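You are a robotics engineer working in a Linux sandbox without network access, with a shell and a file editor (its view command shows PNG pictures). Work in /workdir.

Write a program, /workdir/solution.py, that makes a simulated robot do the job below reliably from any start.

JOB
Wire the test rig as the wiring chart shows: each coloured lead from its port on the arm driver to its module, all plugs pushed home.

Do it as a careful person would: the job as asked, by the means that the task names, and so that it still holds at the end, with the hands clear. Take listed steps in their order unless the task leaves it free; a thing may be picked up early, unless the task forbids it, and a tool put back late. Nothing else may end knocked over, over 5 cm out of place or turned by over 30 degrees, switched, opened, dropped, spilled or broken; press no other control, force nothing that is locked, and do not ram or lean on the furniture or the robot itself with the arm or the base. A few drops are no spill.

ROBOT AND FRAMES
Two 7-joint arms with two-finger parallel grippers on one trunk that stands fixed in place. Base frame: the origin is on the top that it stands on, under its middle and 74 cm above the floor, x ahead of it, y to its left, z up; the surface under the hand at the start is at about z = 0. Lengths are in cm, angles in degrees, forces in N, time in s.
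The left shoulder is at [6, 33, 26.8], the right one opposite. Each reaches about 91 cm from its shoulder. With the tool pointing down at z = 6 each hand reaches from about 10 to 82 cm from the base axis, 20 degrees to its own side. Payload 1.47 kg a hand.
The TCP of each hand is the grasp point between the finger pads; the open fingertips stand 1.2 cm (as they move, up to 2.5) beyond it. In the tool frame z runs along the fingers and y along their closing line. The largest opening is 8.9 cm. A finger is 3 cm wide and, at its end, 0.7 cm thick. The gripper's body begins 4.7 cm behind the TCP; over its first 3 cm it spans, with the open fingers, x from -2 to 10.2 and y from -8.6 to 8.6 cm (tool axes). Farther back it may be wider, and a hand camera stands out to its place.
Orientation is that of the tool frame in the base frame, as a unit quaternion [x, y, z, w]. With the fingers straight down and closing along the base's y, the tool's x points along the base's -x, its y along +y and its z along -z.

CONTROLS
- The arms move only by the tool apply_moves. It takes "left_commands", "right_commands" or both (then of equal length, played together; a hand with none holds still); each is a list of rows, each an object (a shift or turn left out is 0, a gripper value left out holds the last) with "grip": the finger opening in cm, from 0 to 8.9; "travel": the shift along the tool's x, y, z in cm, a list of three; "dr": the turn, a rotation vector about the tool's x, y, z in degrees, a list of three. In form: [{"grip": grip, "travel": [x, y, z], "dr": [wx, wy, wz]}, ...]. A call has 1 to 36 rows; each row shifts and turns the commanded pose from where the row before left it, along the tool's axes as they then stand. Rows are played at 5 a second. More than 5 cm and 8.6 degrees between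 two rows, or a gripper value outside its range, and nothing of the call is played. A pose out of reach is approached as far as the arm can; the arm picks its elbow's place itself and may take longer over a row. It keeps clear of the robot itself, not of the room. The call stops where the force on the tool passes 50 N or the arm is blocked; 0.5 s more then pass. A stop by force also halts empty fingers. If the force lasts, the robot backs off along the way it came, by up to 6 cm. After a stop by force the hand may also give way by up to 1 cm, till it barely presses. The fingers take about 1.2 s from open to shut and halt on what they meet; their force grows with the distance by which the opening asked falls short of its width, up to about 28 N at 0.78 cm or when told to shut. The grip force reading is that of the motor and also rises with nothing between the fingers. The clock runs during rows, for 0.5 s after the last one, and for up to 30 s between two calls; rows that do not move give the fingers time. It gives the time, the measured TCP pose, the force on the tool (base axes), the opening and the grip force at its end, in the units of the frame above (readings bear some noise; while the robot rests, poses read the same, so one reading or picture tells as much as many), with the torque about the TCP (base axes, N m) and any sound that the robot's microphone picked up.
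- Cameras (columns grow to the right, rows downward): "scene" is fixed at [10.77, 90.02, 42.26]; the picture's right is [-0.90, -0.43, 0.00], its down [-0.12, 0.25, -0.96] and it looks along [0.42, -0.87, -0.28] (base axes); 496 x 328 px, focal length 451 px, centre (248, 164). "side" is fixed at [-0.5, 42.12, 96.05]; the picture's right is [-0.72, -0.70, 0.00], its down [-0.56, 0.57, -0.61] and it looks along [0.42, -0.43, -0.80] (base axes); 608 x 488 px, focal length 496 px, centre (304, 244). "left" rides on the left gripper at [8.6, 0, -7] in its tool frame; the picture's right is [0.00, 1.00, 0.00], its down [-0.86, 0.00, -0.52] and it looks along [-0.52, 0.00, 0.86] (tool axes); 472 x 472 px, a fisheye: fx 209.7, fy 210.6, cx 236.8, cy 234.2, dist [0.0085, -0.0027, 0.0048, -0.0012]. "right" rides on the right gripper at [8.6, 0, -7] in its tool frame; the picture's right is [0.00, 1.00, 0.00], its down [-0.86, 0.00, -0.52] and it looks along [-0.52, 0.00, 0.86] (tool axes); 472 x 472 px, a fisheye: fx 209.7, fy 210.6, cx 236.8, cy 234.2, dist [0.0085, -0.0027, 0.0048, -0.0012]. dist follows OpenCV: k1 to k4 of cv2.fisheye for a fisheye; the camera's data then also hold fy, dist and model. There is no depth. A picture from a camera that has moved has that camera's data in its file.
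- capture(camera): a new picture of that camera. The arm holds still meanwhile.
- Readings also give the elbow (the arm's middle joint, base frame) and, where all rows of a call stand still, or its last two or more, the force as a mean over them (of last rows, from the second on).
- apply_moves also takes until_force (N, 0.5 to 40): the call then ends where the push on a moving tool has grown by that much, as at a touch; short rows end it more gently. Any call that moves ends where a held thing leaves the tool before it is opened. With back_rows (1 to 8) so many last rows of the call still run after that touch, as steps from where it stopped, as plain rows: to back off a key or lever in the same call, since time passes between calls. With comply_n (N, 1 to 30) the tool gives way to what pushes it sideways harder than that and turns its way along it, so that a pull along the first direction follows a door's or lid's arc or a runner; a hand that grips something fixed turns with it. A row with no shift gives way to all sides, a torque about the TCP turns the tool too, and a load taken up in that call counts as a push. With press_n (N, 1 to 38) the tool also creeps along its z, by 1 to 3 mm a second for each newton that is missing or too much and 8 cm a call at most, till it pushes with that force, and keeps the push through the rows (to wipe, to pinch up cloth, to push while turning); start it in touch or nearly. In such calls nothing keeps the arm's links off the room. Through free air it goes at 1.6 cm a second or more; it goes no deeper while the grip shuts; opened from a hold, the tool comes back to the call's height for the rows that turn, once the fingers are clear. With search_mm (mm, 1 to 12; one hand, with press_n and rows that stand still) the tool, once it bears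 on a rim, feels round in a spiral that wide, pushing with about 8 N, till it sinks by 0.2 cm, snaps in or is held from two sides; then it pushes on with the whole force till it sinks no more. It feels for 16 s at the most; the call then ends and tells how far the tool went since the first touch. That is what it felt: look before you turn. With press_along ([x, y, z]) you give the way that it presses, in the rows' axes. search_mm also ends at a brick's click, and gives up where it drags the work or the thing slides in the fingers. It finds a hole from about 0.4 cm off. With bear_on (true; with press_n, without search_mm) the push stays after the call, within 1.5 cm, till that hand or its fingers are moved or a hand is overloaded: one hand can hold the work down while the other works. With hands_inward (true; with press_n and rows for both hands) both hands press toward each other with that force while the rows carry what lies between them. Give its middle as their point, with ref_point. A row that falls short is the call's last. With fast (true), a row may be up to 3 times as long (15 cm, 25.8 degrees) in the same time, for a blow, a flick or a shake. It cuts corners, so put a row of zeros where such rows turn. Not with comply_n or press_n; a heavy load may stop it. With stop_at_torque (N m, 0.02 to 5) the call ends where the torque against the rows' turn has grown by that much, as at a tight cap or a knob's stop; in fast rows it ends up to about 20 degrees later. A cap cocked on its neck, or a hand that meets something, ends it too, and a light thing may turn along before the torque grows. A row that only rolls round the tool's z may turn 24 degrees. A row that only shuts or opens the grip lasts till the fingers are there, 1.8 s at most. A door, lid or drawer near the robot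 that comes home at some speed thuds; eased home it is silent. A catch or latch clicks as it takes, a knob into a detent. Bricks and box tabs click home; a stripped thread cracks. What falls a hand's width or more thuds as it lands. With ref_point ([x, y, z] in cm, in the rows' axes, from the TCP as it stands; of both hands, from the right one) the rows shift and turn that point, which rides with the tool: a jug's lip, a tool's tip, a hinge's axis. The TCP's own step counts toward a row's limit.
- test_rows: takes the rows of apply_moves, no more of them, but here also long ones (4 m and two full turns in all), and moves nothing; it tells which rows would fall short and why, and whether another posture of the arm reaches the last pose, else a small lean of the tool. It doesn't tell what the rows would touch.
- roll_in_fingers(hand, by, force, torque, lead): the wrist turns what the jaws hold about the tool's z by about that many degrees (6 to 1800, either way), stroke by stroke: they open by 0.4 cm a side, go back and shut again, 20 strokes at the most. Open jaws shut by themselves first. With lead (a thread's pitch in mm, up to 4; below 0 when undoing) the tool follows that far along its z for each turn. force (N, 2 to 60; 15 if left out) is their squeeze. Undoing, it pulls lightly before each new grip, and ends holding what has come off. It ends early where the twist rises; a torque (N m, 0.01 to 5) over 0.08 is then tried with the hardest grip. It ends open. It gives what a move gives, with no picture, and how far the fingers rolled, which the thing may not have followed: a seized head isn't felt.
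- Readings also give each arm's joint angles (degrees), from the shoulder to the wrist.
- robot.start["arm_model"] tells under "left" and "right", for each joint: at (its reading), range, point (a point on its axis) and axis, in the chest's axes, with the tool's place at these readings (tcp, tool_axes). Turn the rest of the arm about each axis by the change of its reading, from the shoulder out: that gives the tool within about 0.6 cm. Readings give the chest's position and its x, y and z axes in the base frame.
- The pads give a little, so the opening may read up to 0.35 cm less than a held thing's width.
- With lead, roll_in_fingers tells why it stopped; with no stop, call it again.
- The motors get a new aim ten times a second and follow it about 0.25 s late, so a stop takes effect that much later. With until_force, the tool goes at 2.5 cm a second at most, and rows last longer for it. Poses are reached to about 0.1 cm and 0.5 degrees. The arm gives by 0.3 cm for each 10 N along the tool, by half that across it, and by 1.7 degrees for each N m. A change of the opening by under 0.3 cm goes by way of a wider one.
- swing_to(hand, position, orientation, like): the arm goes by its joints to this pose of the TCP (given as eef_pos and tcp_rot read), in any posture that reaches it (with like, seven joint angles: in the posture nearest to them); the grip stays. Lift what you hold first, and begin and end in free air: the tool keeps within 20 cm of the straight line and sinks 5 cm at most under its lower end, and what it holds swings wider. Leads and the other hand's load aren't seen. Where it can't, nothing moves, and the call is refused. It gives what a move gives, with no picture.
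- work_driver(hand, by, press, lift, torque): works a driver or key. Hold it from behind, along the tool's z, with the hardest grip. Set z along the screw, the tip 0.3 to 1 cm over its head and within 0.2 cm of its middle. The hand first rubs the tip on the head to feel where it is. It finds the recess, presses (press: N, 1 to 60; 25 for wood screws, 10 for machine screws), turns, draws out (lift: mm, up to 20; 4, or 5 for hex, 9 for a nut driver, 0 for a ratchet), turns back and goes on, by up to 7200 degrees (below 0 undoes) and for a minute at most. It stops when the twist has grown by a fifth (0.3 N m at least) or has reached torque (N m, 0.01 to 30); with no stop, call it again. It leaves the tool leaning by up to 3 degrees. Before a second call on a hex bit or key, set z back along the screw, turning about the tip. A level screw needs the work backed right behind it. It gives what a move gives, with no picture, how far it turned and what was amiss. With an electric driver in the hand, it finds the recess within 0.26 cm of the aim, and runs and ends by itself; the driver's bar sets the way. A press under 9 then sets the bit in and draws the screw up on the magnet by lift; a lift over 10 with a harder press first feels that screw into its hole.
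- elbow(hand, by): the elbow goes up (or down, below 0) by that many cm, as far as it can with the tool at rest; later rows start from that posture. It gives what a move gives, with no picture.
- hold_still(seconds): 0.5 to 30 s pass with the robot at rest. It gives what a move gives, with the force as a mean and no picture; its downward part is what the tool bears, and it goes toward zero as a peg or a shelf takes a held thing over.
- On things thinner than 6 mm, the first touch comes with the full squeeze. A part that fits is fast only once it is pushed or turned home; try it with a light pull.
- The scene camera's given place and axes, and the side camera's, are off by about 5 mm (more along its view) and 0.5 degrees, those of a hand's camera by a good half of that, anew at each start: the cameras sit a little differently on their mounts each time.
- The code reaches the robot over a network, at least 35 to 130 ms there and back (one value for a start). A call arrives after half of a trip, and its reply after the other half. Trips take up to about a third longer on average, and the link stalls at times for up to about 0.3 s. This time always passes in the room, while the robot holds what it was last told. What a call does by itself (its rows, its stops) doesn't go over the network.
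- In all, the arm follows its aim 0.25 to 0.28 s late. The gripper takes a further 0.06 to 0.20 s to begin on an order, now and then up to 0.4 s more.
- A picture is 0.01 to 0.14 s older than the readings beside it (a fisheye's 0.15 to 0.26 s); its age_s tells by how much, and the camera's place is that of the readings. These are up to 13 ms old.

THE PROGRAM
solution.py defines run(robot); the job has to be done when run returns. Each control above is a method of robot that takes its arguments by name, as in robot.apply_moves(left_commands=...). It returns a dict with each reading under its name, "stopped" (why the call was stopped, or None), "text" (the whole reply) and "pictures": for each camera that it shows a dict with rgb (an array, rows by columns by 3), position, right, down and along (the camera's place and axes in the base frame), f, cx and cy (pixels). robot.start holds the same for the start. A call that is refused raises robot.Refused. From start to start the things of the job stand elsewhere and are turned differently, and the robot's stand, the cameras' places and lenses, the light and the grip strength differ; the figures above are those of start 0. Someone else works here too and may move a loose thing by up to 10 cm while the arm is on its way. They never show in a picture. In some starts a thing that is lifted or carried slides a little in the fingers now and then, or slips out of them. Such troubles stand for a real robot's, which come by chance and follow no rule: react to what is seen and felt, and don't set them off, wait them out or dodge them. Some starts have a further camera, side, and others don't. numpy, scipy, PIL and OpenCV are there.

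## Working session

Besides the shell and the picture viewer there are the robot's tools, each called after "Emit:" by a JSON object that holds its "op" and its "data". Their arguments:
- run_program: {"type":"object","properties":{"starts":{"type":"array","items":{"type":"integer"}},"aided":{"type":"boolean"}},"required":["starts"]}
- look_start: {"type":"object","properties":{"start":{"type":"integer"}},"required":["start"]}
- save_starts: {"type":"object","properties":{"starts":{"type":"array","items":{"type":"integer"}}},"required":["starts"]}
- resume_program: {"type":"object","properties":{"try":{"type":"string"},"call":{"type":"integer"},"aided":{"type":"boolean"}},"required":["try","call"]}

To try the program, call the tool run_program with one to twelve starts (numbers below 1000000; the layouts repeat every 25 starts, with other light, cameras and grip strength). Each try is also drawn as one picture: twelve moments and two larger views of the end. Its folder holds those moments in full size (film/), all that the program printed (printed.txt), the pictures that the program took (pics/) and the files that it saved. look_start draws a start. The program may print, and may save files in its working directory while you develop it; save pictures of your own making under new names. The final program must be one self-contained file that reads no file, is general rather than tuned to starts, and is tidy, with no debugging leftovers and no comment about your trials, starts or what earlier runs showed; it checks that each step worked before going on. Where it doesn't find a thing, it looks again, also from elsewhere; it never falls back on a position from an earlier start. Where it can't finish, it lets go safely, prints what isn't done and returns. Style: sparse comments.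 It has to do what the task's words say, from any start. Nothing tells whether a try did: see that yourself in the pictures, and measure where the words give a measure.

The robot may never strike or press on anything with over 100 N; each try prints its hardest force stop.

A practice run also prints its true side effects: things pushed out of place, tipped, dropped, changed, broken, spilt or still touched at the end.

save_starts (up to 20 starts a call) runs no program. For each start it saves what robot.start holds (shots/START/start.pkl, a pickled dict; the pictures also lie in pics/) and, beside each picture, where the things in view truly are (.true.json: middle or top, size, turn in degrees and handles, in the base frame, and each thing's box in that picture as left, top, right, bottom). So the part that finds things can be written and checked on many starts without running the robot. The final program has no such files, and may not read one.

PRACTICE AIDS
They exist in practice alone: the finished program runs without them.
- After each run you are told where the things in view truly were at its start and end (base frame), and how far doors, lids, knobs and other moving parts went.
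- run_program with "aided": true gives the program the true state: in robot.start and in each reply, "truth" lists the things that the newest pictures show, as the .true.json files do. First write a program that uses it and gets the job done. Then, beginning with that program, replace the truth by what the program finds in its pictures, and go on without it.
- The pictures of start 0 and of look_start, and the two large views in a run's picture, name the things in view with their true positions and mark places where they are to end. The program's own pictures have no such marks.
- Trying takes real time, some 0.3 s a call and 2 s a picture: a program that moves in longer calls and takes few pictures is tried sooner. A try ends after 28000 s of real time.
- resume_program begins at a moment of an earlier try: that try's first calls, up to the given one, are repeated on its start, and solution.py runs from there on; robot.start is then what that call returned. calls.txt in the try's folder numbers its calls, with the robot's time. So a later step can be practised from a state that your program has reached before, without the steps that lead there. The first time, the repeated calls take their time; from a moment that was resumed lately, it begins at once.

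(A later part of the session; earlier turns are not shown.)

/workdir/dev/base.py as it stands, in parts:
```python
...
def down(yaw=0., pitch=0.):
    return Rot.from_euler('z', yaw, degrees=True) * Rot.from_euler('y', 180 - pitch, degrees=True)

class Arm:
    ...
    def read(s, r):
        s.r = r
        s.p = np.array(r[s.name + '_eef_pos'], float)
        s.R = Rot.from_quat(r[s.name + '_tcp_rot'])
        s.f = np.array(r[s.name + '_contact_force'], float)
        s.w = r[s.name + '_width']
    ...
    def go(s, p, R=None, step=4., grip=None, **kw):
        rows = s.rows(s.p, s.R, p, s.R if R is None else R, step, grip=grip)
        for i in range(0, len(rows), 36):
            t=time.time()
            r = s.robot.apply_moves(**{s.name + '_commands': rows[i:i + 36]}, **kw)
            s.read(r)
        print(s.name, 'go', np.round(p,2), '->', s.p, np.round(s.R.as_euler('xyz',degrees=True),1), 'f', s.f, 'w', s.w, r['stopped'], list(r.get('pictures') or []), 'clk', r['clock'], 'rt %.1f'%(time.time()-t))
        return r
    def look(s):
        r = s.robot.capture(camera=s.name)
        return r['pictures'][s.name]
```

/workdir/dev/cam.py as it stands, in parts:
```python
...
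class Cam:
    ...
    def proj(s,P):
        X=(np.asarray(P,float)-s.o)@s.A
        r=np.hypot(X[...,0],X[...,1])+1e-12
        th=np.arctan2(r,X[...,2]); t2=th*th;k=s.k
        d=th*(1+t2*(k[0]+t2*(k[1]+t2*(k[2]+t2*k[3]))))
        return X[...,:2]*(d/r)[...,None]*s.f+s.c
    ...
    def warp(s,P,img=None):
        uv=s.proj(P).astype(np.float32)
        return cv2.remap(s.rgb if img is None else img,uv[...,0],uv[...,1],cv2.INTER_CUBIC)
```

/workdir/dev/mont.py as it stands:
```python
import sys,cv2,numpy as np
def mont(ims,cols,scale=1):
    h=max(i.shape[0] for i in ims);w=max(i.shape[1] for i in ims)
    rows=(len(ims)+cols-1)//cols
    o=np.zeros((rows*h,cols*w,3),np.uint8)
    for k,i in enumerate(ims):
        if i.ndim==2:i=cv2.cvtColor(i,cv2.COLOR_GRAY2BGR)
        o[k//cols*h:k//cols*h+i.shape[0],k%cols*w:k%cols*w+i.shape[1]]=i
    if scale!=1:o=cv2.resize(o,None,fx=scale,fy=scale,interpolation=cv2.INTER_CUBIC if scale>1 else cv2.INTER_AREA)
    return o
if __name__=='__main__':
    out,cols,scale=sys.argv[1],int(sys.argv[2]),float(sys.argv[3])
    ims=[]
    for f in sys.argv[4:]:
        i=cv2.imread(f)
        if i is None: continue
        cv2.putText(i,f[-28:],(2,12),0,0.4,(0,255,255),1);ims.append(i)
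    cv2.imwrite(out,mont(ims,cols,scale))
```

View /workdir/v/a.png

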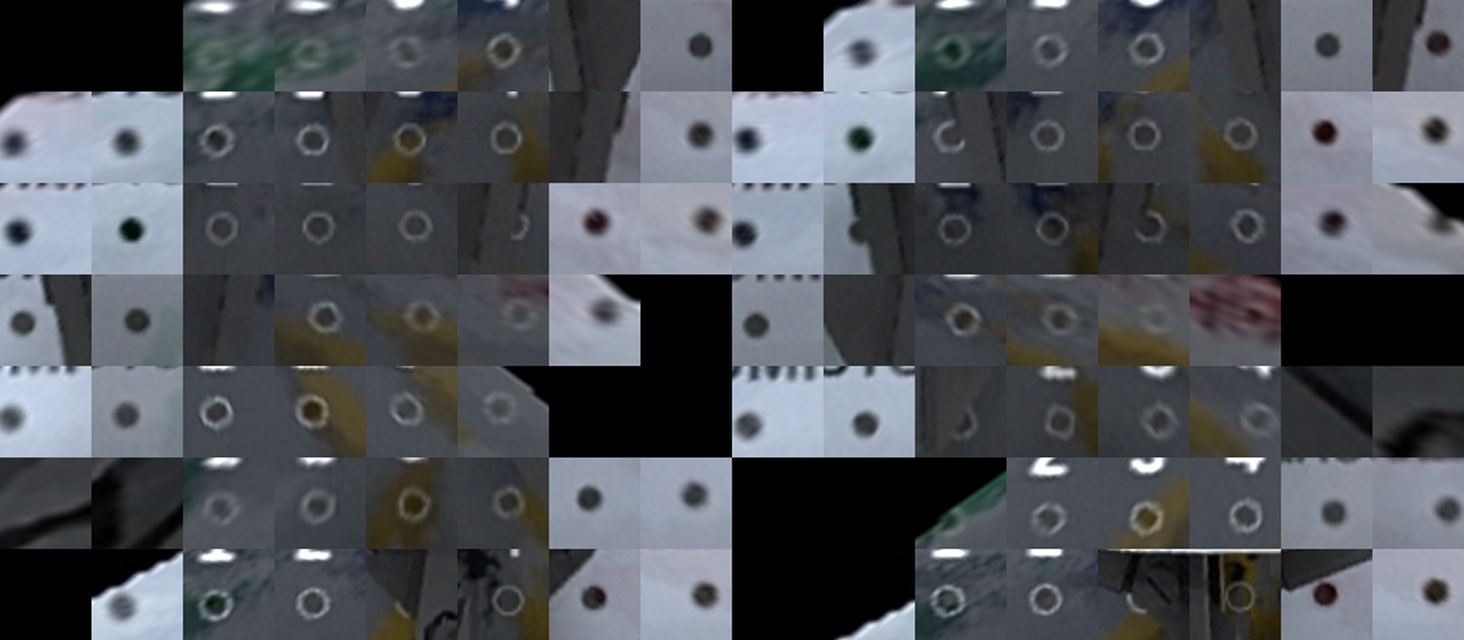

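```bash
cd /workdir; cat > dev/ba0.py <<'E'
import pickle,cv2,sys,numpy as np
sys.path.insert(0,'dev')
from cam import *
from mont import mont
from scipy.optimize import least_squares
P=pickle.load(open(sys.argv[1],'rb'))
S=np.array([31.3,22.4,13.6,9.1,4.6,0.1,-8.75,-17.7])
res=0.04
def grid(h):
    g=np.arange(-h,h+1e-6,res);return np.meshgrid(g,g)
u,v=grid(0.64);r=np.hypot(u,v)
ring=np.exp(-((r-0.36)/0.09)**2).astype(np.float32)
disc=(1/(1+np.exp(-(r-0.31)/0.04))).astype(np.float32)
obs=[]
for i,q in enumerate(P):
    c=Cam(q);g=cv2.cvtColor(q['rgb'],cv2.COLOR_RGB2GRAY).astype(np.float32)
    for j,y in enumerate(S):
        X=np.array([42.9,y,4.05]);u,v=grid(1.2)
        if abs(c.o[1]-y)>16: continue
        pa=c.warp(X+np.stack([0*u,-u,-v],-1),g)
        m=cv2.matchTemplate(pa,ring if 2<=j<6 else disc,cv2.TM_CCOEFF_NORMED)
        a,b=np.unravel_index(m.argmax(),m.shape)
        if m[a,b]<(0.65 if 2<=j<6 else 0.85) or min(a,b)==0 or max(a,b)==len(m)-1: continue
        sub=lambda l,c,r:0.5*(l-r)/(l-2*c+r)
        dv=(a+sub(*m[a-1:a+2,b])-(len(m)-1)/2)*res;du=(b+sub(*m[a,b-1:b+2])-(len(m)-1)/2)*res
        obs.append((i,j,c.proj(X+[0,-du,-dv]),m[a,b]))
print(len(obs))
def f(x,free):
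    X=x[6:30].reshape(8,3)
    return np.concatenate([Cam(P[i],x[:6]).proj(X[j])-uv for i,j,uv,_ in obs]+[x[:3]/0.3*0.3,x[3:6]/0.3*0.3])
x0=np.r_[np.zeros(6),np.c_[np.full(8,42.9),S,np.full(8,4.05)].ravel()]
r=least_squares(f,x0,args=(1,),loss='soft_l1',f_scale=0.4)
np.set_printoptions(precision=3,suppress=True,linewidth=150)
print(r.x[:6]);print(r.x[6:].reshape(8,3));
e=r.fun[:-6].reshape(-1,2)
for i in range(len(P)):
    k=[n for n,o in enumerate(obs) if o[0]==i]
    if k: print(i,len(k),e[k].mean(0),e[k].std(0))
print(np.sqrt(np.diag(np.linalg.inv(r.jac.T@r.jac)))*0.3)
E
python3 dev/ba0.py runs/004_start0/pics.pkl
```

```text
63
[ 0.087 -0.266 -0.215 -0.002  0.378  0.211]
[[ 42.357  31.517   4.051]
 [ 42.34   22.489   4.131]
 [ 42.435  13.926   4.067]
 [ 42.446   9.313   4.064]
 [ 42.491   4.693   4.037]
 [ 42.436   0.095   4.05 ]
 [ 42.611  -8.609   3.98 ]
 [ 42.338 -17.492   4.11 ]]
0 2 [-0.274  0.178] [0.132 0.009]
1 3 [0.187 0.062] [0.177 0.04 ]
2 4 [-0.994  0.28 ] [0.367 0.123]
3 5 [-0.658 -0.596] [0.169 0.15 ]
4 4 [ 0.086 -0.421] [0.081 0.108]
5 4 [0.092 0.143] [0.159 0.164]
6 3 [ 0.329 -0.007] [0.059 0.278]
7 1 [0.002 0.896] [0. 0.]
8 5 [-0.274 -0.119] [0.134 0.133]
9 4 [-0.031  0.017] [0.313 0.087]
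10 5 [1.584 0.267] [0.385 0.189]
11 5 [ 0.164 -0.039] [0.229 0.365]
12 1 [-1.825  0.222] [0. 0.]
14 4 [0.036 0.614] [0.073 0.101]
15 3 [0.241 0.071] [0.167 0.181]
16 2 [-0.258 -0.372] [0.003 0.027]
17 4 [-0.08   0.102] [0.099 0.036]
18 4 [ 0.249 -0.913] [0.067 0.156]
[0.029 0.054 0.045 0.109 0.074 0.042 0.072 0.037 0.072 0.055 0.036 0.066 0.031 0.028 0.054 0.027 0.029 0.054 0.032 0.03  0.055 0.035 0.029 0.058
 0.049 0.033 0.058 0.063 0.039 0.064]
```

```bash
cd /workdir; sed -i 's/    def look(s):/    def look(s):\n        s.read(s.robot.hold_still(seconds=0.6))/' dev/base.py; cat dev/base.py > solution.py; cat >> solution.py <<'E'

def run(robot):
    L, R = Arm(robot,'left'), Arm(robot,'right')
    r=L.go([30,50,30], down())
    pics=[]
    def shot(p,yaw,pitch,grip=None):
        R.go(p,down(yaw,pitch),grip=grip)
        q=R.look(); q['tp']=R.p; q['tq']=R.R.as_quat(); pics.append(q)
    R.go([37,-15,20],down())
    for y in (-14,-4,7,18,27):
        shot([38,y,7],0,15)
    shot([36,22,9],30,0)
    shot([36,10,9],-30,0)
    shot([36,3,9],30,0)
    shot([36,-10,9],-30,0)
    shot([36,-10,12],0,0)
    shot([36,6,12],0,0)
    shot([36,25,12],0,0)
    shot([34,25,7],0,0,0)
    shot([34,12,7],0,0,0)
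    shot([34,0,7],0,0,0)
    shot([34,-13,7],0,0,0)
    R.go([39,-0.8,8],down(-1,0),grip=3.5)
    shot([38.9,-0.8,2.7],-1,0)
    r=robot.apply_moves(right_commands=[{'grip':0}]);R.read(r)
    R.go(R.p+[-1,0,5])
    shot([38,-8.65,5.95],0,0)
    r=R.go([42,-8.65,5.95],step=0.25,until_force=4)
    print(r['text'].split('\n')[-3:])
    for i in range(14):
        r=R.go(R.p+[0.12,0,0],until_force=30)
        print(r['text'].split('\n')[-2:])
        if R.f[0]<-30:break
    shot(R.p,0,0)
    print([t for t in robot.capture(camera='right')['truth'] if t['name']=='yellow plug'])
    r=robot.apply_moves(right_commands=[{'grip':2.6}]);R.read(r)
    R.go(R.p+[-0.5,0,8])
    shot(R.p,0,0)
    pickle.dump(pics,open('pics.pkl','wb'))
E
```

```text
(no output)
```

Emit:
{"op": "run_program", "data": {"starts": [0], "aided": true}}

```text
start 0: the program ran to its end; ended at 80 s after 83 calls; force stops 0; side effects: none; picture: runs/005_start0/film.png
truly, at the start (base frame, cm): yellow lead middle [27.9, 1.3, 0.3]; yellow plug middle [39.4, 6.4, 0.8], turned -91.0 degrees; yellow plug middle [39.3, -0.8, 0.8], turned -91.0 degrees; red lead middle [24.7, -13.3, 0.3]; red plug middle [36.9, -14.1, 0.8], turned -111.0 degrees; red plug middle [34.3, -20.8, 0.8], turned -111.0 degrees; green lead middle [26.2, 22.0, 0.3]; green plug middle [36.6, 28.3, 0.8], turned -76.0 degrees; green plug middle [38.3, 21.3, 0.8], turned -76.0 degrees; blue lead middle [20.3, 9.7, 0.3]; blue plug middle [31.9, 13.6, 0.8], turned -88.0 degrees; blue plug middle [32.1, 6.4, 0.8], turned -88.0 degrees; folded red t-shirt middle [24.0, 53.8, 3.1], turned -89.0 degrees; folded red t-shirt middle [24.3, 54.2, 1.0], turned -91.0 degrees
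truly, at the end (base frame, cm): yellow lead middle [29.2, -3.0, 1.1]; yellow plug middle [39.4, 6.3, 0.8], turned -82.0 degrees; yellow plug middle [41.0, -8.5, 4.0], turned -90.0 degrees; red lead middle [24.7, -13.3, 0.3]; red plug middle [36.9, -14.1, 0.8], turned -111.0 degrees; red plug middle [34.3, -20.8, 0.8], turned -111.0 degrees; green lead middle [26.2, 22.0, 0.3]; green plug middle [36.6, 28.3, 0.8], turned -76.0 degrees; green plug middle [38.3, 21.3, 0.8], turned -76.0 degrees; blue lead middle [20.3, 9.7, 0.3]; blue plug middle [31.9, 13.6, 0.8], turned -88.0 degrees; blue plug middle [32.1, 6.4, 0.8], turned -88.0 degrees; rubber pad middle [30.0, -30.8, 1.4], turned -90.0 degrees; folded red t-shirt middle [24.0, 53.8, 3.1], turned -89.0 degrees; folded red t-shirt middle [24.3, 54.2, 1.0], turned -91.0 degrees; clamp plate middle [38.0, -37.0, 2.3], turned -90.0 degrees
]]']
right go [40.08 -8.54  5.98] -> [40.03 -8.52  5.96] [ 179.9   -0.5 -179.3] f [-8.9  3.6  1.4] w 1.63 None [] clk 67.4 rt 0.9
['chest position: [0.01, 0.01, 26.81]', 'chest axes: [[1.0, 0.0, 0.0], [0.0, 1.0, 0.0], [0.0, 0.0, 1.0]]']
right go [40.15 -8.52  5.96] -> [40.07 -8.52  5.96] [ 180.    -0.6 -179.3] f [-9.7  2.1  3.2] w 1.63 None [] clk 68.2 rt 1.1
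['chest position: [0.01, 0.01, 26.81]', 'chest axes: [[1.0, 0.0, 0.0], [0.0, 1.0, 0.0], [0.0, 0.0, 1.0]]']
right go [40.19 -8.52  5.96] -> [40.27 -8.53  5.97] [ 179.9   -0.6 -179.3] f [-7.2  4.2  0.9] w 1.63 None [] clk 69.0 rt 1.1
['chest position: [0.01, 0.01, 26.81]', 'chest axes: [[1.0, 0.0, 0.0], [0.0, 1.0, 0.0], [0.0, 0.0, 1.0]]']
right go [40.39 -8.53  5.97] -> [40.37 -8.52  5.96] [ 179.9   -0.5 -179.4] f [-8.   3.6  1.4] w 1.63 None [] clk 69.8 rt 1.6
['chest axes: [[1.0, 0.0, 0.0], [0.0, 1.0, 0.0], [0.0, 0.0, 1.0]]', 'heard: snap']
right go [40.49 -8.52  5.96] -> [40.48 -8.52  5.95] [ 179.9   -0.6 -179.4] f [-9.6  3.1  0.9] w 1.63 None [] clk 70.5 rt 1.4
['chest position: [0.01, 0.01, 26.81]', 'chest axes: [[1.0, 0.0, 0.0], [0.0, 1.0, 0.0], [0.0, 0.0, 1.0]]']
right go [40.6  -8.52  5.95] -> [40.48 -8.52  5.96] [ 179.9   -0.6 -179.4] f [-9.2  3.1  2.1] w 1.63 None [] clk 71.3 rt 0.8
['chest position: [0.01, 0.01, 26.81]', 'chest axes: [[1.0, 0.0, 0.0], [0.0, 1.0, 0.0], [0.0, 0.0, 1.0]]']
right go [40.6  -8.52  5.96] -> [40.49 -8.52  5.96] [ 179.9   -0.6 -179.3] f [-12.6   3.5   2.4] w 1.63 None [] clk 72.2 rt 1.0
['chest position: [0.01, 0.01, 26.81]', 'chest axes: [[1.0, 0.0, 0.0], [0.0, 1.0, 0.0], [0.0, 0.0, 1.0]]']
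right go [40.61 -8.52  5.96] -> [40.49 -8.52  5.96] [ 180.    -0.6 -179.4] f [-15.    1.8   4.1] w 1.63 None [] clk 72.9 rt 1.2
['chest position: [0.01, 0.01, 26.81]', 'chest axes: [[1.0, 0.0, 0.0001], [0.0, 1.0, 0.0], [-0.0001, 0.0, 1.0]]']
right go [40.49 -8.52  5.96] -> [40.49 -8.49  5.94] [-179.8   -0.2 -179.9] f [-16.3   0.8   4.8] w 1.63 None [] clk 73.7 rt 1.3
[{'name': 'yellow plug', 'centre': [39.4, 6.3, 0.8], 'size': [1.6, 1.6, 5.0], 'yaw': -82.0, 'tilt': 90, 'foot_top_z': [0.0, 1.6]}, {'name': 'yellow plug', 'centre': [41.0, -8.5, 4.0], 'size': [1.6, 1.6, 5.0], 'yaw': -90.0, 'tilt': 90, 'foot_top_z': [3.2, 4.8]}]
right go [39.99 -8.49 13.94] -> [40.67 -8.63 13.96] [-179.7    0.6  179.7] f [-0.6  1.2  0.3] w 2.6 None [] clk 77.8 rt 0.8
right go [40.67 -8.63 13.96] -> [40.75 -8.71 13.99] [ 1.795e+02  1.000e-01 -1.799e+02] f [ 0.4  0.2 -0.5] w 2.6 None [] clk 78.8 rt 0.6
```

```bash
cd /workdir; grep -E ' go |heard' runs/005_start0/printed.txt | cut -c1-150 | tail -27; python3 dev/ba0.py runs/005_start0/pics.pkl;python3 - <<'E'
import pickle,cv2,sys
sys.path.insert(0,'dev')
from mont import mont
P=pickle.load(open('runs/005_start0/pics.pkl','rb'))
print(len(P))
cv2.imwrite('v/a.png',mont([P[i]['rgb'][200:390,130:340,::-1] for i in (13,16,17,18,19)],3,2.5))
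E
```

```text
right go [34 25  7] -> [34.03 24.9   6.78] [ 179.9    0.3 -179.8] f [ 0.2  0.5 -0.1] w 0.02 None [] clk 41.9 rt 1.3
right go [34 12  7] -> [33.91 11.99  7.1 ] [ 179.9    0.  -179.9] f [-0.9 -0.6  0.3] w 0.02 None [] clk 44.5 rt 1.0
right go [34  0  7] -> [3.393e+01 1.000e-02 6.760e+00] [ 179.9    0.  -179.9] f [-1.1 -0.2  0.1] w 0.02 None [] clk 47.1 rt 1.0
right go [ 34 -13   7] -> [ 34.   -12.96   7.15] [179.9  -0.  179.8] f [ 0.5  0.7 -0.1] w 0.02 None [] clk 49.9 rt 1.2
right go [39.  -0.8  8. ] -> [39.03 -0.79  7.92] [-1.799e+02  1.000e-01  1.789e+02] f [-0.3 -0.2  0.3] w 3.46 None [] clk 52.7 rt 1.2
right go [38.9 -0.8  2.7] -> [38.79 -0.78  2.73] [ 1.795e+02 -1.000e-01  1.790e+02] f [ 0.  -0.6 -0.2] w 3.46 None [] clk 53.7 rt 1.0
right go [37.8  -0.8   7.75] -> [37.82 -0.86  7.73] [ 1.797e+02 -1.000e-01  1.790e+02] f [ 0.6  0.  -0.8] w 1.63 None [] clk 57.3 rt 1.3
right go [38.   -8.65  5.95] -> [38.01 -8.54  5.89] [180.    0.2 180. ] f [-0.2  0.3 -0.5] w 1.63 None [] clk 58.3 rt 1.5
right go [42.   -8.65  5.95] -> [39.62 -8.51  5.95] [ 179.8    0.  -179.7] f [-1.4  2.2 -0.2] w 1.63 stopped in row 9 (right hand): the force on the t
right go [39.74 -8.51  5.95] -> [39.62 -8.53  5.97] [ 179.7   -0.2 -179.5] f [-1.   4.9 -2.2] w 1.63 None [] clk 62.7 rt 1.0
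right go [39.74 -8.53  5.97] -> [39.73 -8.54  5.98] [ 179.7   -0.3 -179.5] f [-4.   4.6 -1.4] w 1.63 None [] clk 63.5 rt 0.8
right go [39.85 -8.54  5.98] -> [39.78 -8.55  5.96] [ 179.7   -0.3 -179.4] f [-4.9  4.  -2.9] w 1.63 None [] clk 64.2 rt 1.3
right go [39.9  -8.55  5.96] -> [39.81 -8.54  5.95] [ 179.8   -0.3 -179.4] f [-4.9  4.5 -0.7] w 1.63 None [] clk 65.0 rt 1.0
right go [39.93 -8.54  5.95] -> [39.91 -8.54  5.98] [ 179.8   -0.5 -179.3] f [-5.5  4.7 -1.3] w 1.63 None [] clk 65.8 rt 1.1
right go [40.03 -8.54  5.98] -> [39.96 -8.54  5.98] [ 179.8   -0.5 -179.3] f [-6.   4.5 -0.4] w 1.63 None [] clk 66.6 rt 1.0
right go [40.08 -8.54  5.98] -> [40.03 -8.52  5.96] [ 179.9   -0.5 -179.3] f [-8.9  3.6  1.4] w 1.63 None [] clk 67.4 rt 0.9
right go [40.15 -8.52  5.96] -> [40.07 -8.52  5.96] [ 180.    -0.6 -179.3] f [-9.7  2.1  3.2] w 1.63 None [] clk 68.2 rt 1.1
right go [40.19 -8.52  5.96] -> [40.27 -8.53  5.97] [ 179.9   -0.6 -179.3] f [-7.2  4.2  0.9] w 1.63 None [] clk 69.0 rt 1.1
right go [40.39 -8.53  5.97] -> [40.37 -8.52  5.96] [ 179.9   -0.5 -179.4] f [-8.   3.6  1.4] w 1.63 None [] clk 69.8 rt 1.6
['chest axes: [[1.0, 0.0, 0.0], [0.0, 1.0, 0.0], [0.0, 0.0, 1.0]]', 'heard: snap']
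right go [40.49 -8.52  5.96] -> [40.48 -8.52  5.95] [ 179.9   -0.6 -179.4] f [-9.6  3.1  0.9] w 1.63 None [] clk 70.5 rt 1.4
right go [40.6  -8.52  5.95] -> [40.48 -8.52  5.96] [ 179.9   -0.6 -179.4] f [-9.2  3.1  2.1] w 1.63 None [] clk 71.3 rt 0.8
right go [40.6  -8.52  5.96] -> [40.49 -8.52  5.96] [ 179.9   -0.6 -179.3] f [-12.6   3.5   2.4] w 1.63 None [] clk 72.2 rt 1.0
right go [40.61 -8.52  5.96] -> [40.49 -8.52  5.96] [ 180.    -0.6 -179.4] f [-15.    1.8   4.1] w 1.63 None [] clk 72.9 rt 1.2
right go [40.49 -8.52  5.96] -> [40.49 -8.49  5.94] [-179.8   -0.2 -179.9] f [-16.3   0.8   4.8] w 1.63 None [] clk 73.7 rt 1.3
right go [39.99 -8.49 13.94] -> [40.67 -8.63 13.96] [-179.7    0.6  179.7] f [-0.6  1.2  0.3] w 2.6 None [] clk 77.8 rt 0.8
right go [40.67 -8.63 13.96] -> [40.75 -8.71 13.99] [ 1.795e+02  1.000e-01 -1.799e+02] f [ 0.4  0.2 -0.5] w 2.6 None [] clk 78.8 rt 0.6
67
[ 0.172 -0.248 -0.047 -0.084  0.34   0.278]
[[ 42.513  31.52    3.999]
 [ 42.524  22.53    3.998]
 [ 42.553  13.944   3.98 ]
 [ 42.543   9.345   3.985]
 [ 42.549   4.738   3.981]
 [ 42.545   0.136   3.988]
 [ 42.574  -8.463   3.972]
 [ 42.577 -17.474   3.972]]
0 2 [ 0.076 -0.148] [0.011 0.021]
1 4 [-0.055 -0.068] [0.093 0.024]
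2 4 [-0.097  0.104] [0.046 0.081]
3 4 [-0.158  0.035] [0.072 0.044]
4 3 [-0.022 -0.039] [0.032 0.054]
5 5 [-0.009 -0.019] [0.147 0.036]
6 3 [ 0.073 -0.129] [0.027 0.011]
7 5 [-0.033  0.101] [0.123 0.043]
8 5 [-0.073  0.095] [0.07  0.059]
9 3 [ 0.213 -0.027] [0.071 0.017]
10 4 [0.006 0.039] [0.078 0.063]
11 3 [ 0.123 -0.072] [0.073 0.023]
12 3 [-0.032  0.077] [0.094 0.034]
13 3 [ 0.124 -0.111] [0.02  0.044]
14 3 [ 0.095 -0.022] [0.024 0.027]
15 1 [0.123 0.083] [0. 0.]
16 3 [-0.093 -0.09 ] [0.057 0.025]
17 4 [-0.122 -0.146] [0.061 0.054]
18 3 [0.012 0.131] [0.074 0.029]
19 2 [0.401 0.203] [0.081 0.014]
[0.024 0.04  0.041 0.07  0.053 0.031 0.054 0.035 0.057 0.032 0.025 0.051 0.024 0.026 0.049 0.022 0.025 0.048 0.021 0.024 0.049 0.025 0.024 0.049
 0.036 0.025 0.053 0.041 0.034 0.054]
20
```

View /workdir/v/a.png

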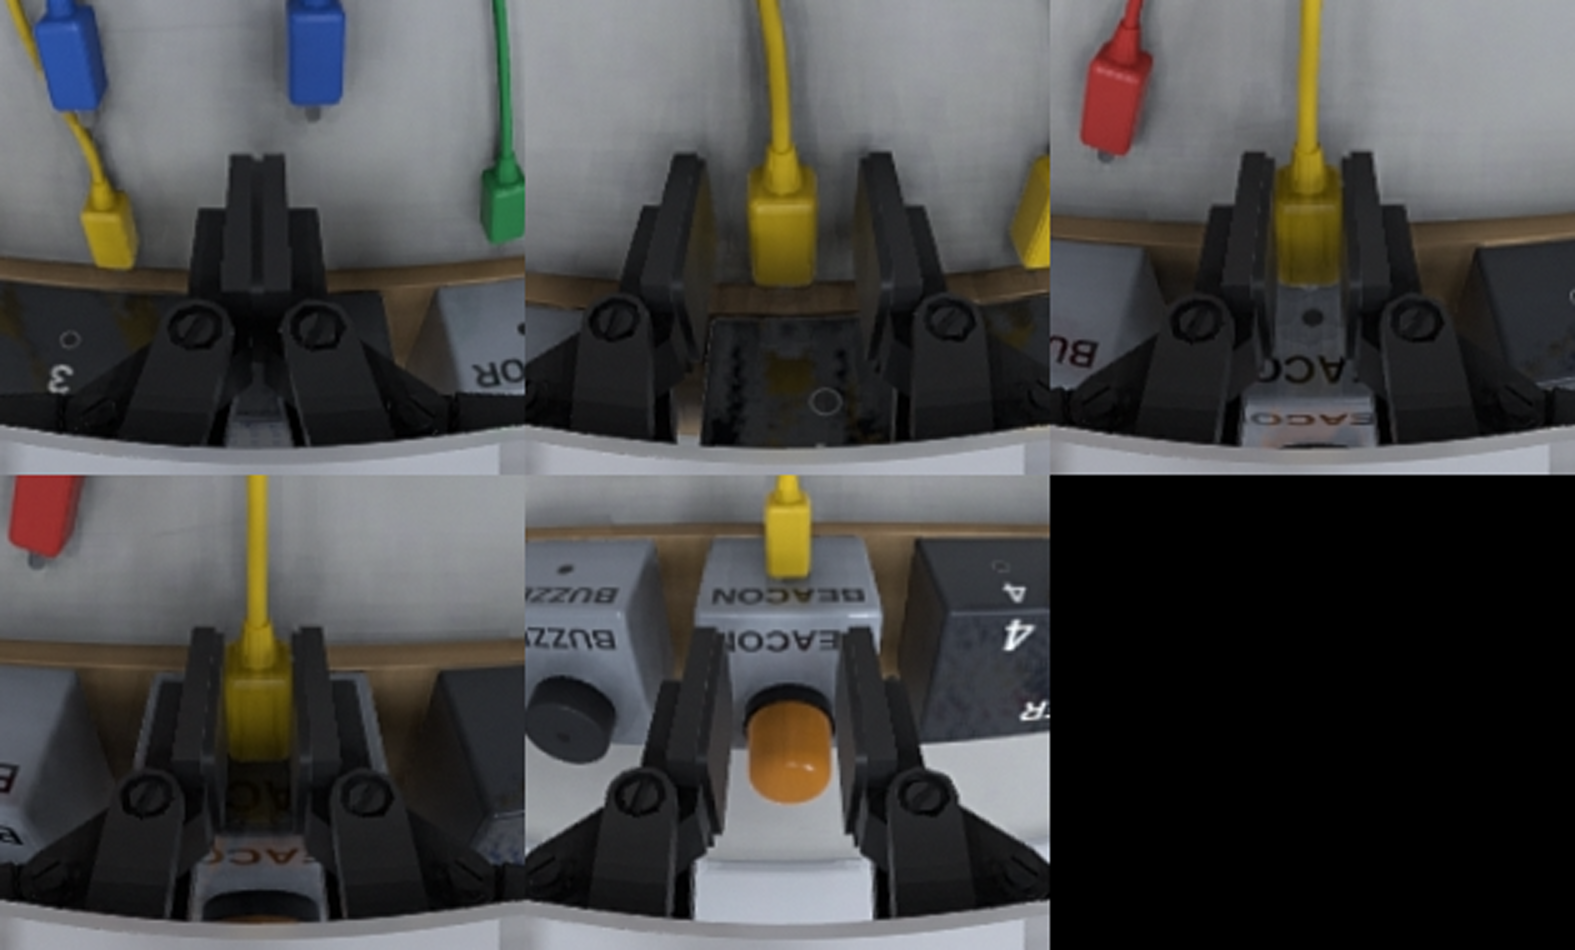

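```bash
cd /workdir; python3 - <<'E'
import pickle,cv2,sys,numpy as np
sys.path.insert(0,'dev')
from cam import *
P=pickle.load(open('runs/005_start0/pics.pkl','rb'));Q=pickle.load(open('runs/003_start0/pics.pkl','rb'))
err=np.array([ 0.172,-0.248,-0.047,-0.084,0.34,0.278])
res=0.04
ys=np.arange(32,-32,-res)
out=[]
def ticks(im,lo,hi,sg):
    im=np.ascontiguousarray(im)
    for y in range(-30,31,2):
        u=int((32-y)/res);cv2.line(im,(u,0),(u,6),(255,255,0));cv2.putText(im,str(y),(u-8,18),0,0.35,(255,255,0))
    for z in range(lo,hi):
        v=int((hi-z)/res);cv2.line(im,(0,v),(8,v),(255,255,0));cv2.putText(im,str(z),(10,v+4),0,0.35,(255,255,0))
    return im
zs=np.arange(9,-1,-res);Y,Z=np.meshgrid(ys,zs)
im=np.zeros(Y.shape+(3,),np.uint8)
for i,lo,hi in ((15,-32,-11),(14,-11,-1),(13,-1,11),(12,11,32)):
    w=Cam(P[i],err).warp(np.stack([Y*0+42.55,Y+7.03,Z],-1));m=(Y>=lo)&(Y<hi);im[m]=w[m]
out.append(ticks(im,-1,9,1))
for z in (7.0,1.0):
    xs=np.arange(12,-3,-res);Y,X=np.meshgrid(ys,xs)
    out.append(ticks(Cam(Q[0],err).warp(np.stack([X+42.55,Y+7.03,Y*0+z],-1)),-3,12,1))
cv2.imwrite('v/a.png',np.vstack(out)[...,::-1])
E
```

```text
(no output)
```

View /workdir/v/a.png

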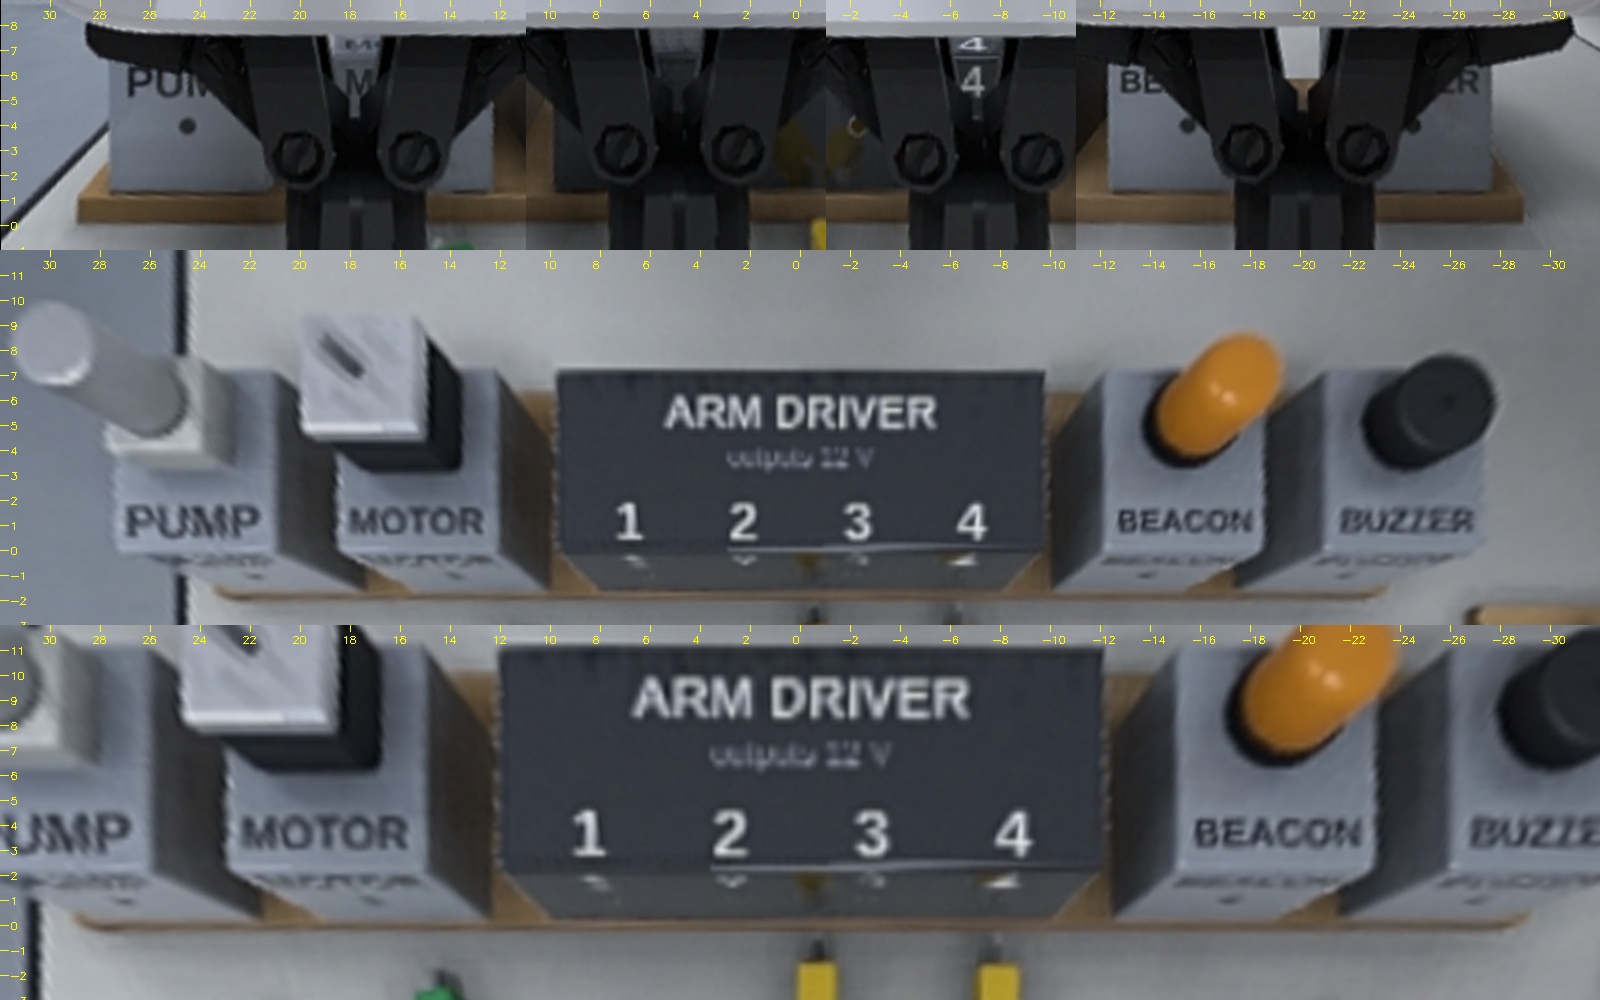

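```bash
cd /workdir; mkdir -p src; cat > src/a_core.py <<'E'
"""Wire the test rig: read the chart, then put each lead's plugs into their sockets."""
import itertools

import cv2
import numpy as np
from scipy import ndimage as ndi
from scipy.optimize import least_squares, minimize
from scipy.spatial.transform import Rotation as Rot

# Rig frame: origin on the table under the middle of the driver's face, x into the face, y to the left.
SOCKETS = np.array([24.5, 15.5, 6.9, 2.3, -2.3, -6.9, -15.5, -24.5])
PORTS, MODULES = (2, 3, 4, 5), (0, 1, 6, 7)
SOCKET_Z, BOX_TOP, RIG_HALF = 4.0, 7.0, 29.0

# Plug frame: origin in the middle of the body's front face, x along the pin.
BODY, HALF, RELIEF, PIN, WIRE = 2.8, 0.8, 1.25, 0.95, 0.2
HUES = {'red': 0, 'yellow': 50, 'green': 140, 'blue': 220}
UP = np.array([0., 0., 1.])


def wrap(a):
    return (a + 180) % 360 - 180


def turn(yaw, pitch=0., roll=0.):
    """Heading, nose-up pitch and roll as a matrix."""
    y, p, r = np.radians([yaw, -pitch, roll])
    cy, sy, cp, sp, cr, sr = np.cos(y), np.sin(y), np.cos(p), np.sin(p), np.cos(r), np.sin(r)
    return np.array([[cy * cp, cy * sp * sr - sy * cr, cy * sp * cr + sy * sr],
                     [sy * cp, sy * sp * sr + cy * cr, sy * sp * cr - cy * sr],
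                     [-sp, cp * sr, cp * cr]])


class Frame:
    def __init__(self, origin=(0, 0, 0), axes=np.eye(3)):
        self.o, self.A = np.array(origin, float), np.array(axes, float)

    def out(self, p):
        return np.asarray(p, float) @ self.A.T + self.o

    def into(self, p):
        return (np.asarray(p, float) - self.o) @ self.A

    def __mul__(self, other):
        return Frame(self.out(other.o), self.A @ other.A)

    def inv(self):
        return Frame(self.into([0, 0, 0]), self.A.T)

    @property
    def yaw(self):
        return np.degrees(np.arctan2(self.A[1, 0], self.A[0, 0]))

    @property
    def pitch(self):
        return np.degrees(np.arcsin(np.clip(self.A[2, 0], -1, 1)))


def flat(x, y, yaw, z=0.):
    return Frame([x, y, z], turn(yaw))


def grid(xs, ys, z):
    x, y = np.meshgrid(xs, ys, indexing='ij')
    return np.stack([x, y, np.full(x.shape, float(z))], -1)


def peak(m):
    """Row, column (to a fraction of a cell) and height of a map's highest point."""
    i, j = np.unravel_index(np.argmax(m), m.shape)

    def shift(v):
        return 0.5 * (v[0] - v[2]) / min(v[0] - 2 * v[1] + v[2], -1e-9) if len(v) == 3 else 0.
    return i + shift(m[max(i - 1, 0):i + 2, j]), j + shift(m[i, max(j - 1, 0):j + 2]), float(m[i, j])


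class View:
    """A hand camera's picture; mount is that camera's error on its mount, shared by all its views."""

    def __init__(self, picture, mount):
        self.rgb = np.ascontiguousarray(picture['rgb'], np.uint8)
        self.gray = cv2.cvtColor(self.rgb, cv2.COLOR_RGB2GRAY).astype(np.float32)
        self.given = Frame(picture['position'], np.array([picture[k] for k in ('right', 'down', 'along')]).T)
        self.f = np.array([picture['f'], picture.get('fy', picture['f'])])
        self.c = np.array([picture['cx'], picture['cy']])
        self.k = np.array(picture['dist'])
        self.mount = mount

    def pose(self, mount=None):
        e = self.mount if mount is None else mount
        return self.given * Frame(e[:3], Rot.from_rotvec(e[3:], degrees=True).as_matrix())

    def stretch(self, angle):
        t, k = angle * angle, self.k
        return 1 + t * (k[0] + t * (k[1] + t * (k[2] + t * k[3])))

    def pixel(self, p, pose=None):
        q = (pose or self.pose()).into(p)
        r = np.hypot(q[..., 0], q[..., 1]) + 1e-9
        angle = np.minimum(np.arctan2(r, q[..., 2]), 1.5)
        return q[..., :2] * (angle * self.stretch(angle) / r)[..., None] * self.f + self.c

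    def ray(self, uv):
        m = (np.asarray(uv, float) - self.c) / self.f
        d = np.hypot(m[..., 0], m[..., 1]) + 1e-9
        angle = d
        for _ in range(5):
            angle = d / self.stretch(angle)
        return np.concatenate([m * (np.sin(angle) / d)[..., None], np.cos(angle)[..., None]], -1) @ self.pose().A.T

    def on_level(self, uv, z):
        o, d = self.pose().o, self.ray(uv)
        return o + d * ((z - o[2]) / np.minimum(d[..., 2], -1e-3))[..., None]

    def sample(self, p, image=None, how=cv2.INTER_LINEAR):
        uv = self.pixel(p).astype(np.float32)
        return cv2.remap(self.gray if image is None else image, uv[..., 0], uv[..., 1], how)
E
cat > src/b_rig.py <<'E'


def driver_pattern(res):
    """The driver's lid from above, rows along the rig's x and columns along its y, with a margin."""
    fine = 0.025
    xs, ys = np.arange(0, 8.6, fine), np.arange(-11.6, 11.6, fine)
    lid = np.full((len(xs), len(ys)), 120, np.uint8)
    lid[np.ix_(xs < 7.2, abs(ys) < 9.7)] = 40
    words = [('ARM DRIVER', 5.5, 0, 1.25, 10.8)] + [(str(n + 1), 1.15, SOCKETS[s], 1.35, 0.95) for n, s in enumerate(PORTS)]
    for text, x, y, high, wide in words:
        ink = cv2.putText(np.zeros((90, 600), np.uint8), text, (10, 70), cv2.FONT_HERSHEY_SIMPLEX, 2, 220, 7)
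        u, v, w, h = cv2.boundingRect(ink)
        ink = cv2.resize(ink[v:v + h, u:u + w], (round(wide / fine), round(high / fine)))[::-1, ::-1]
        i, j = round((x - high / 2) / fine), round((y - wide / 2 - ys[0]) / fine)
        spot = lid[i:i + ink.shape[0], j:j + ink.shape[1]]
        np.maximum(spot, ink, out=spot)
    lid = cv2.GaussianBlur(lid.astype(np.float32), (0, 0), 0.2 / fine)
    step = round(res / fine)
    return np.ascontiguousarray(lid[::step, ::step]), ys[0]


def find_rig(view):
    """Rough pose of the rig from the driver's lid, and the quality of the match."""
    def match(around, yaws, res, reach_x, reach_y):
        pattern, y0 = driver_pattern(res)
        xs, ys = np.arange(-reach_x, reach_x + 8.6, res), np.arange(y0 - reach_y, reach_y - y0, res)
        found = []
        for yaw in yaws:
            frame = around * flat(0, 0, yaw)
            top = cv2.GaussianBlur(view.sample(frame.out(grid(xs, ys, BOX_TOP))), (0, 0), 0.15 / res)
            i, j, score = peak(cv2.matchTemplate(top, pattern, cv2.TM_CCOEFF_NORMED))
            found.append((frame * flat(i * res - reach_x, j * res - reach_y, 0), score))
        return max(found, key=lambda f: f[1])

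    eye = view.pose().o
    rough, _ = match(flat(eye[0] + 15, eye[1], 0), np.arange(-36, 37, 3), 0.3, 24, 33)
    return match(rough, np.arange(-3, 3.1, 0.5), 0.1, 1, 1)
E
cat > dev/t_rig.py <<'E'
import pickle,sys,time
exec(open('src/a_core.py').read()+open('src/b_rig.py').read())
for s in range(25):
    st=pickle.load(open(f'shots/{s}/start.pkl','rb'))
    o=''
    t=time.time()
    for h in('left','right'):
        f,sc=find_rig(View(st['pictures'][h],np.zeros(6)))
        o+=f' | {f.o[0]:.2f} {f.o[1]:.2f} {f.yaw:.1f} s={sc:.2f}'
    print(s,o,'%.2f'%(time.time()-t))
E
python3 dev/t_rig.py
```

```text
0  | 27.63 49.22 -1.5 s=0.63 | 42.94 6.48 0.0 s=0.59 1.48
1  | 41.98 5.13 -0.5 s=0.61 | 42.42 6.77 0.0 s=0.68 1.45
2  | 41.73 7.59 0.0 s=0.65 | 42.37 6.54 0.0 s=0.69 1.29
3  | 32.69 55.73 -1.0 s=0.63 | 46.84 11.62 0.5 s=0.68 1.42
4  | 31.84 50.01 -4.0 s=0.63 | 47.80 6.54 0.5 s=0.72 1.40
5  | 27.45 50.07 -2.0 s=0.63 | 42.46 7.33 0.0 s=0.68 1.37
6  | 46.77 6.91 0.0 s=0.72 | 47.49 6.73 0.0 s=0.70 1.18
7  | 32.62 56.74 -1.5 s=0.61 | 47.29 12.01 0.5 s=0.69 1.27
8  | 31.44 47.54 0.0 s=0.56 | 42.63 6.88 0.0 s=0.67 1.18
9  | 41.97 7.14 0.0 s=0.70 | 42.34 6.33 0.0 s=0.66 1.26
10  | 42.48 6.99 0.0 s=0.67 | 42.50 7.08 0.0 s=0.63 1.20
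11  | 27.24 49.94 -1.5 s=0.65 | 42.47 6.80 0.0 s=0.65 1.34
12  | 27.57 49.65 -1.5 s=0.64 | 46.29 13.02 6.5 s=0.55 1.16
13  | 23.70 50.64 -2.0 s=0.60 | 41.26 13.02 6.0 s=0.56 1.33
14  | 42.27 13.20 0.0 s=0.63 | 36.54 -27.51 3.0 s=0.55 1.16
15  | 47.39 11.95 0.0 s=0.65 | 47.21 11.16 0.0 s=0.65 1.34
16  | 46.92 7.48 0.0 s=0.66 | 46.98 6.92 0.0 s=0.68 1.37
17  | 42.24 7.47 0.0 s=0.65 | 66.30 -40.34 20.0 s=0.51 1.48
18  | 23.32 50.33 -1.5 s=0.63 | 37.46 5.04 0.5 s=0.59 1.26
19  | 42.71 6.75 0.5 s=0.67 | 42.51 4.96 0.0 s=0.62 1.45
20  | 27.86 50.39 -2.0 s=0.63 | 42.87 7.16 0.0 s=0.65 1.23
21  | 47.21 12.54 0.5 s=0.66 | 47.49 11.74 0.0 s=0.60 1.43
22  | 31.75 61.59 -1.5 s=0.62 | 47.15 16.58 0.5 s=0.69 1.34
23  | 27.77 49.39 -2.0 s=0.63 | 42.25 6.61 0.5 s=0.67 1.47
24  | 27.66 50.68 -2.5 s=0.65 | 42.35 6.68 0.0 s=0.67 1.24
```

```bash
cd /workdir; python3 - <<'E'
s=open('src/b_rig.py').read()
s=s.replace("""    lid = cv2.GaussianBlur(lid.astype(np.float32), (0, 0), 0.2 / fine)
""","""    lid = detail(lid.astype(np.float32), fine, 0.3)
""")
s=s.replace("top = cv2.GaussianBlur(view.sample(frame.out(grid(xs, ys, BOX_TOP))), (0, 0), 0.15 / res)","top = detail(view.sample(frame.out(grid(xs, ys, BOX_TOP))), res, 0.25)")
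s=s.replace("def driver_pattern","""def detail(image, res, blur):
    image = np.log(image + 25)
    return cv2.GaussianBlur(image, (0, 0), blur / res) - cv2.GaussianBlur(image, (0, 0), 1 / res)


def driver_pattern""")
open('src/b_rig.py','w').write(s)
E
python3 dev/t_rig.py
```

```text
0  | 42.43 7.06 0.5 s=0.70 | 42.96 6.45 0.0 s=0.56 1.71
1  | 41.98 7.12 0.0 s=0.58 | 42.43 6.75 0.0 s=0.76 1.72
2  | 41.72 7.62 0.0 s=0.70 | 42.37 6.53 0.0 s=0.75 1.58
3  | 47.52 11.39 0.0 s=0.69 | 46.83 11.59 0.5 s=0.73 1.68
4  | 47.43 6.71 0.0 s=0.69 | 47.80 6.55 0.0 s=0.76 1.49
5  | 42.37 7.16 0.5 s=0.68 | 42.47 7.32 -0.5 s=0.75 1.62
6  | 46.77 6.96 -0.5 s=0.80 | 47.49 6.70 0.0 s=0.77 1.59
7  | 32.50 57.12 -3.0 s=0.56 | 47.29 11.99 0.5 s=0.75 1.65
8  | 42.54 6.55 0.0 s=0.52 | 42.63 6.89 -0.5 s=0.71 1.58
9  | 41.97 7.17 0.0 s=0.79 | 42.34 6.30 0.0 s=0.74 1.71
10  | 42.48 7.01 0.0 s=0.75 | 42.51 7.07 -0.5 s=0.65 1.62
11  | 42.28 7.19 0.0 s=0.70 | 42.47 6.79 -0.5 s=0.72 1.85
12  | 41.97 7.47 0.0 s=0.70 | 78.68 -7.18 0.0 s=0.54 1.75
13  | 37.54 7.26 -0.5 s=0.63 | 72.82 2.27 -0.5 s=0.52 1.76
14  | 42.24 13.20 0.0 s=0.57 | 42.91 11.83 0.0 s=0.63 1.64
15  | 47.38 11.95 0.0 s=0.72 | 47.21 11.14 0.0 s=0.66 1.69
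16  | 46.91 7.50 0.0 s=0.70 | 46.98 6.91 0.0 s=0.73 1.61
17  | 42.23 7.51 0.0 s=0.63 | 79.67 -4.54 -0.5 s=0.50 1.75
18  | 37.17 7.98 0.0 s=0.59 | 37.41 7.10 -0.5 s=0.65 1.63
19  | 42.72 6.77 0.5 s=0.77 | 42.51 6.67 -0.5 s=0.68 1.68
20  | 42.79 7.19 0.0 s=0.70 | 42.88 7.19 -0.5 s=0.74 1.55
21  | 47.20 12.56 0.5 s=0.71 | 47.50 11.70 0.0 s=0.65 1.75
22  | 63.40 58.63 0.0 s=0.50 | 47.16 16.61 0.0 s=0.76 1.65
23  | 42.49 6.50 0.5 s=0.67 | 42.25 6.60 0.0 s=0.76 1.75
24  | 42.26 7.73 0.0 s=0.64 | 42.35 6.66 0.0 s=0.74 1.48
```

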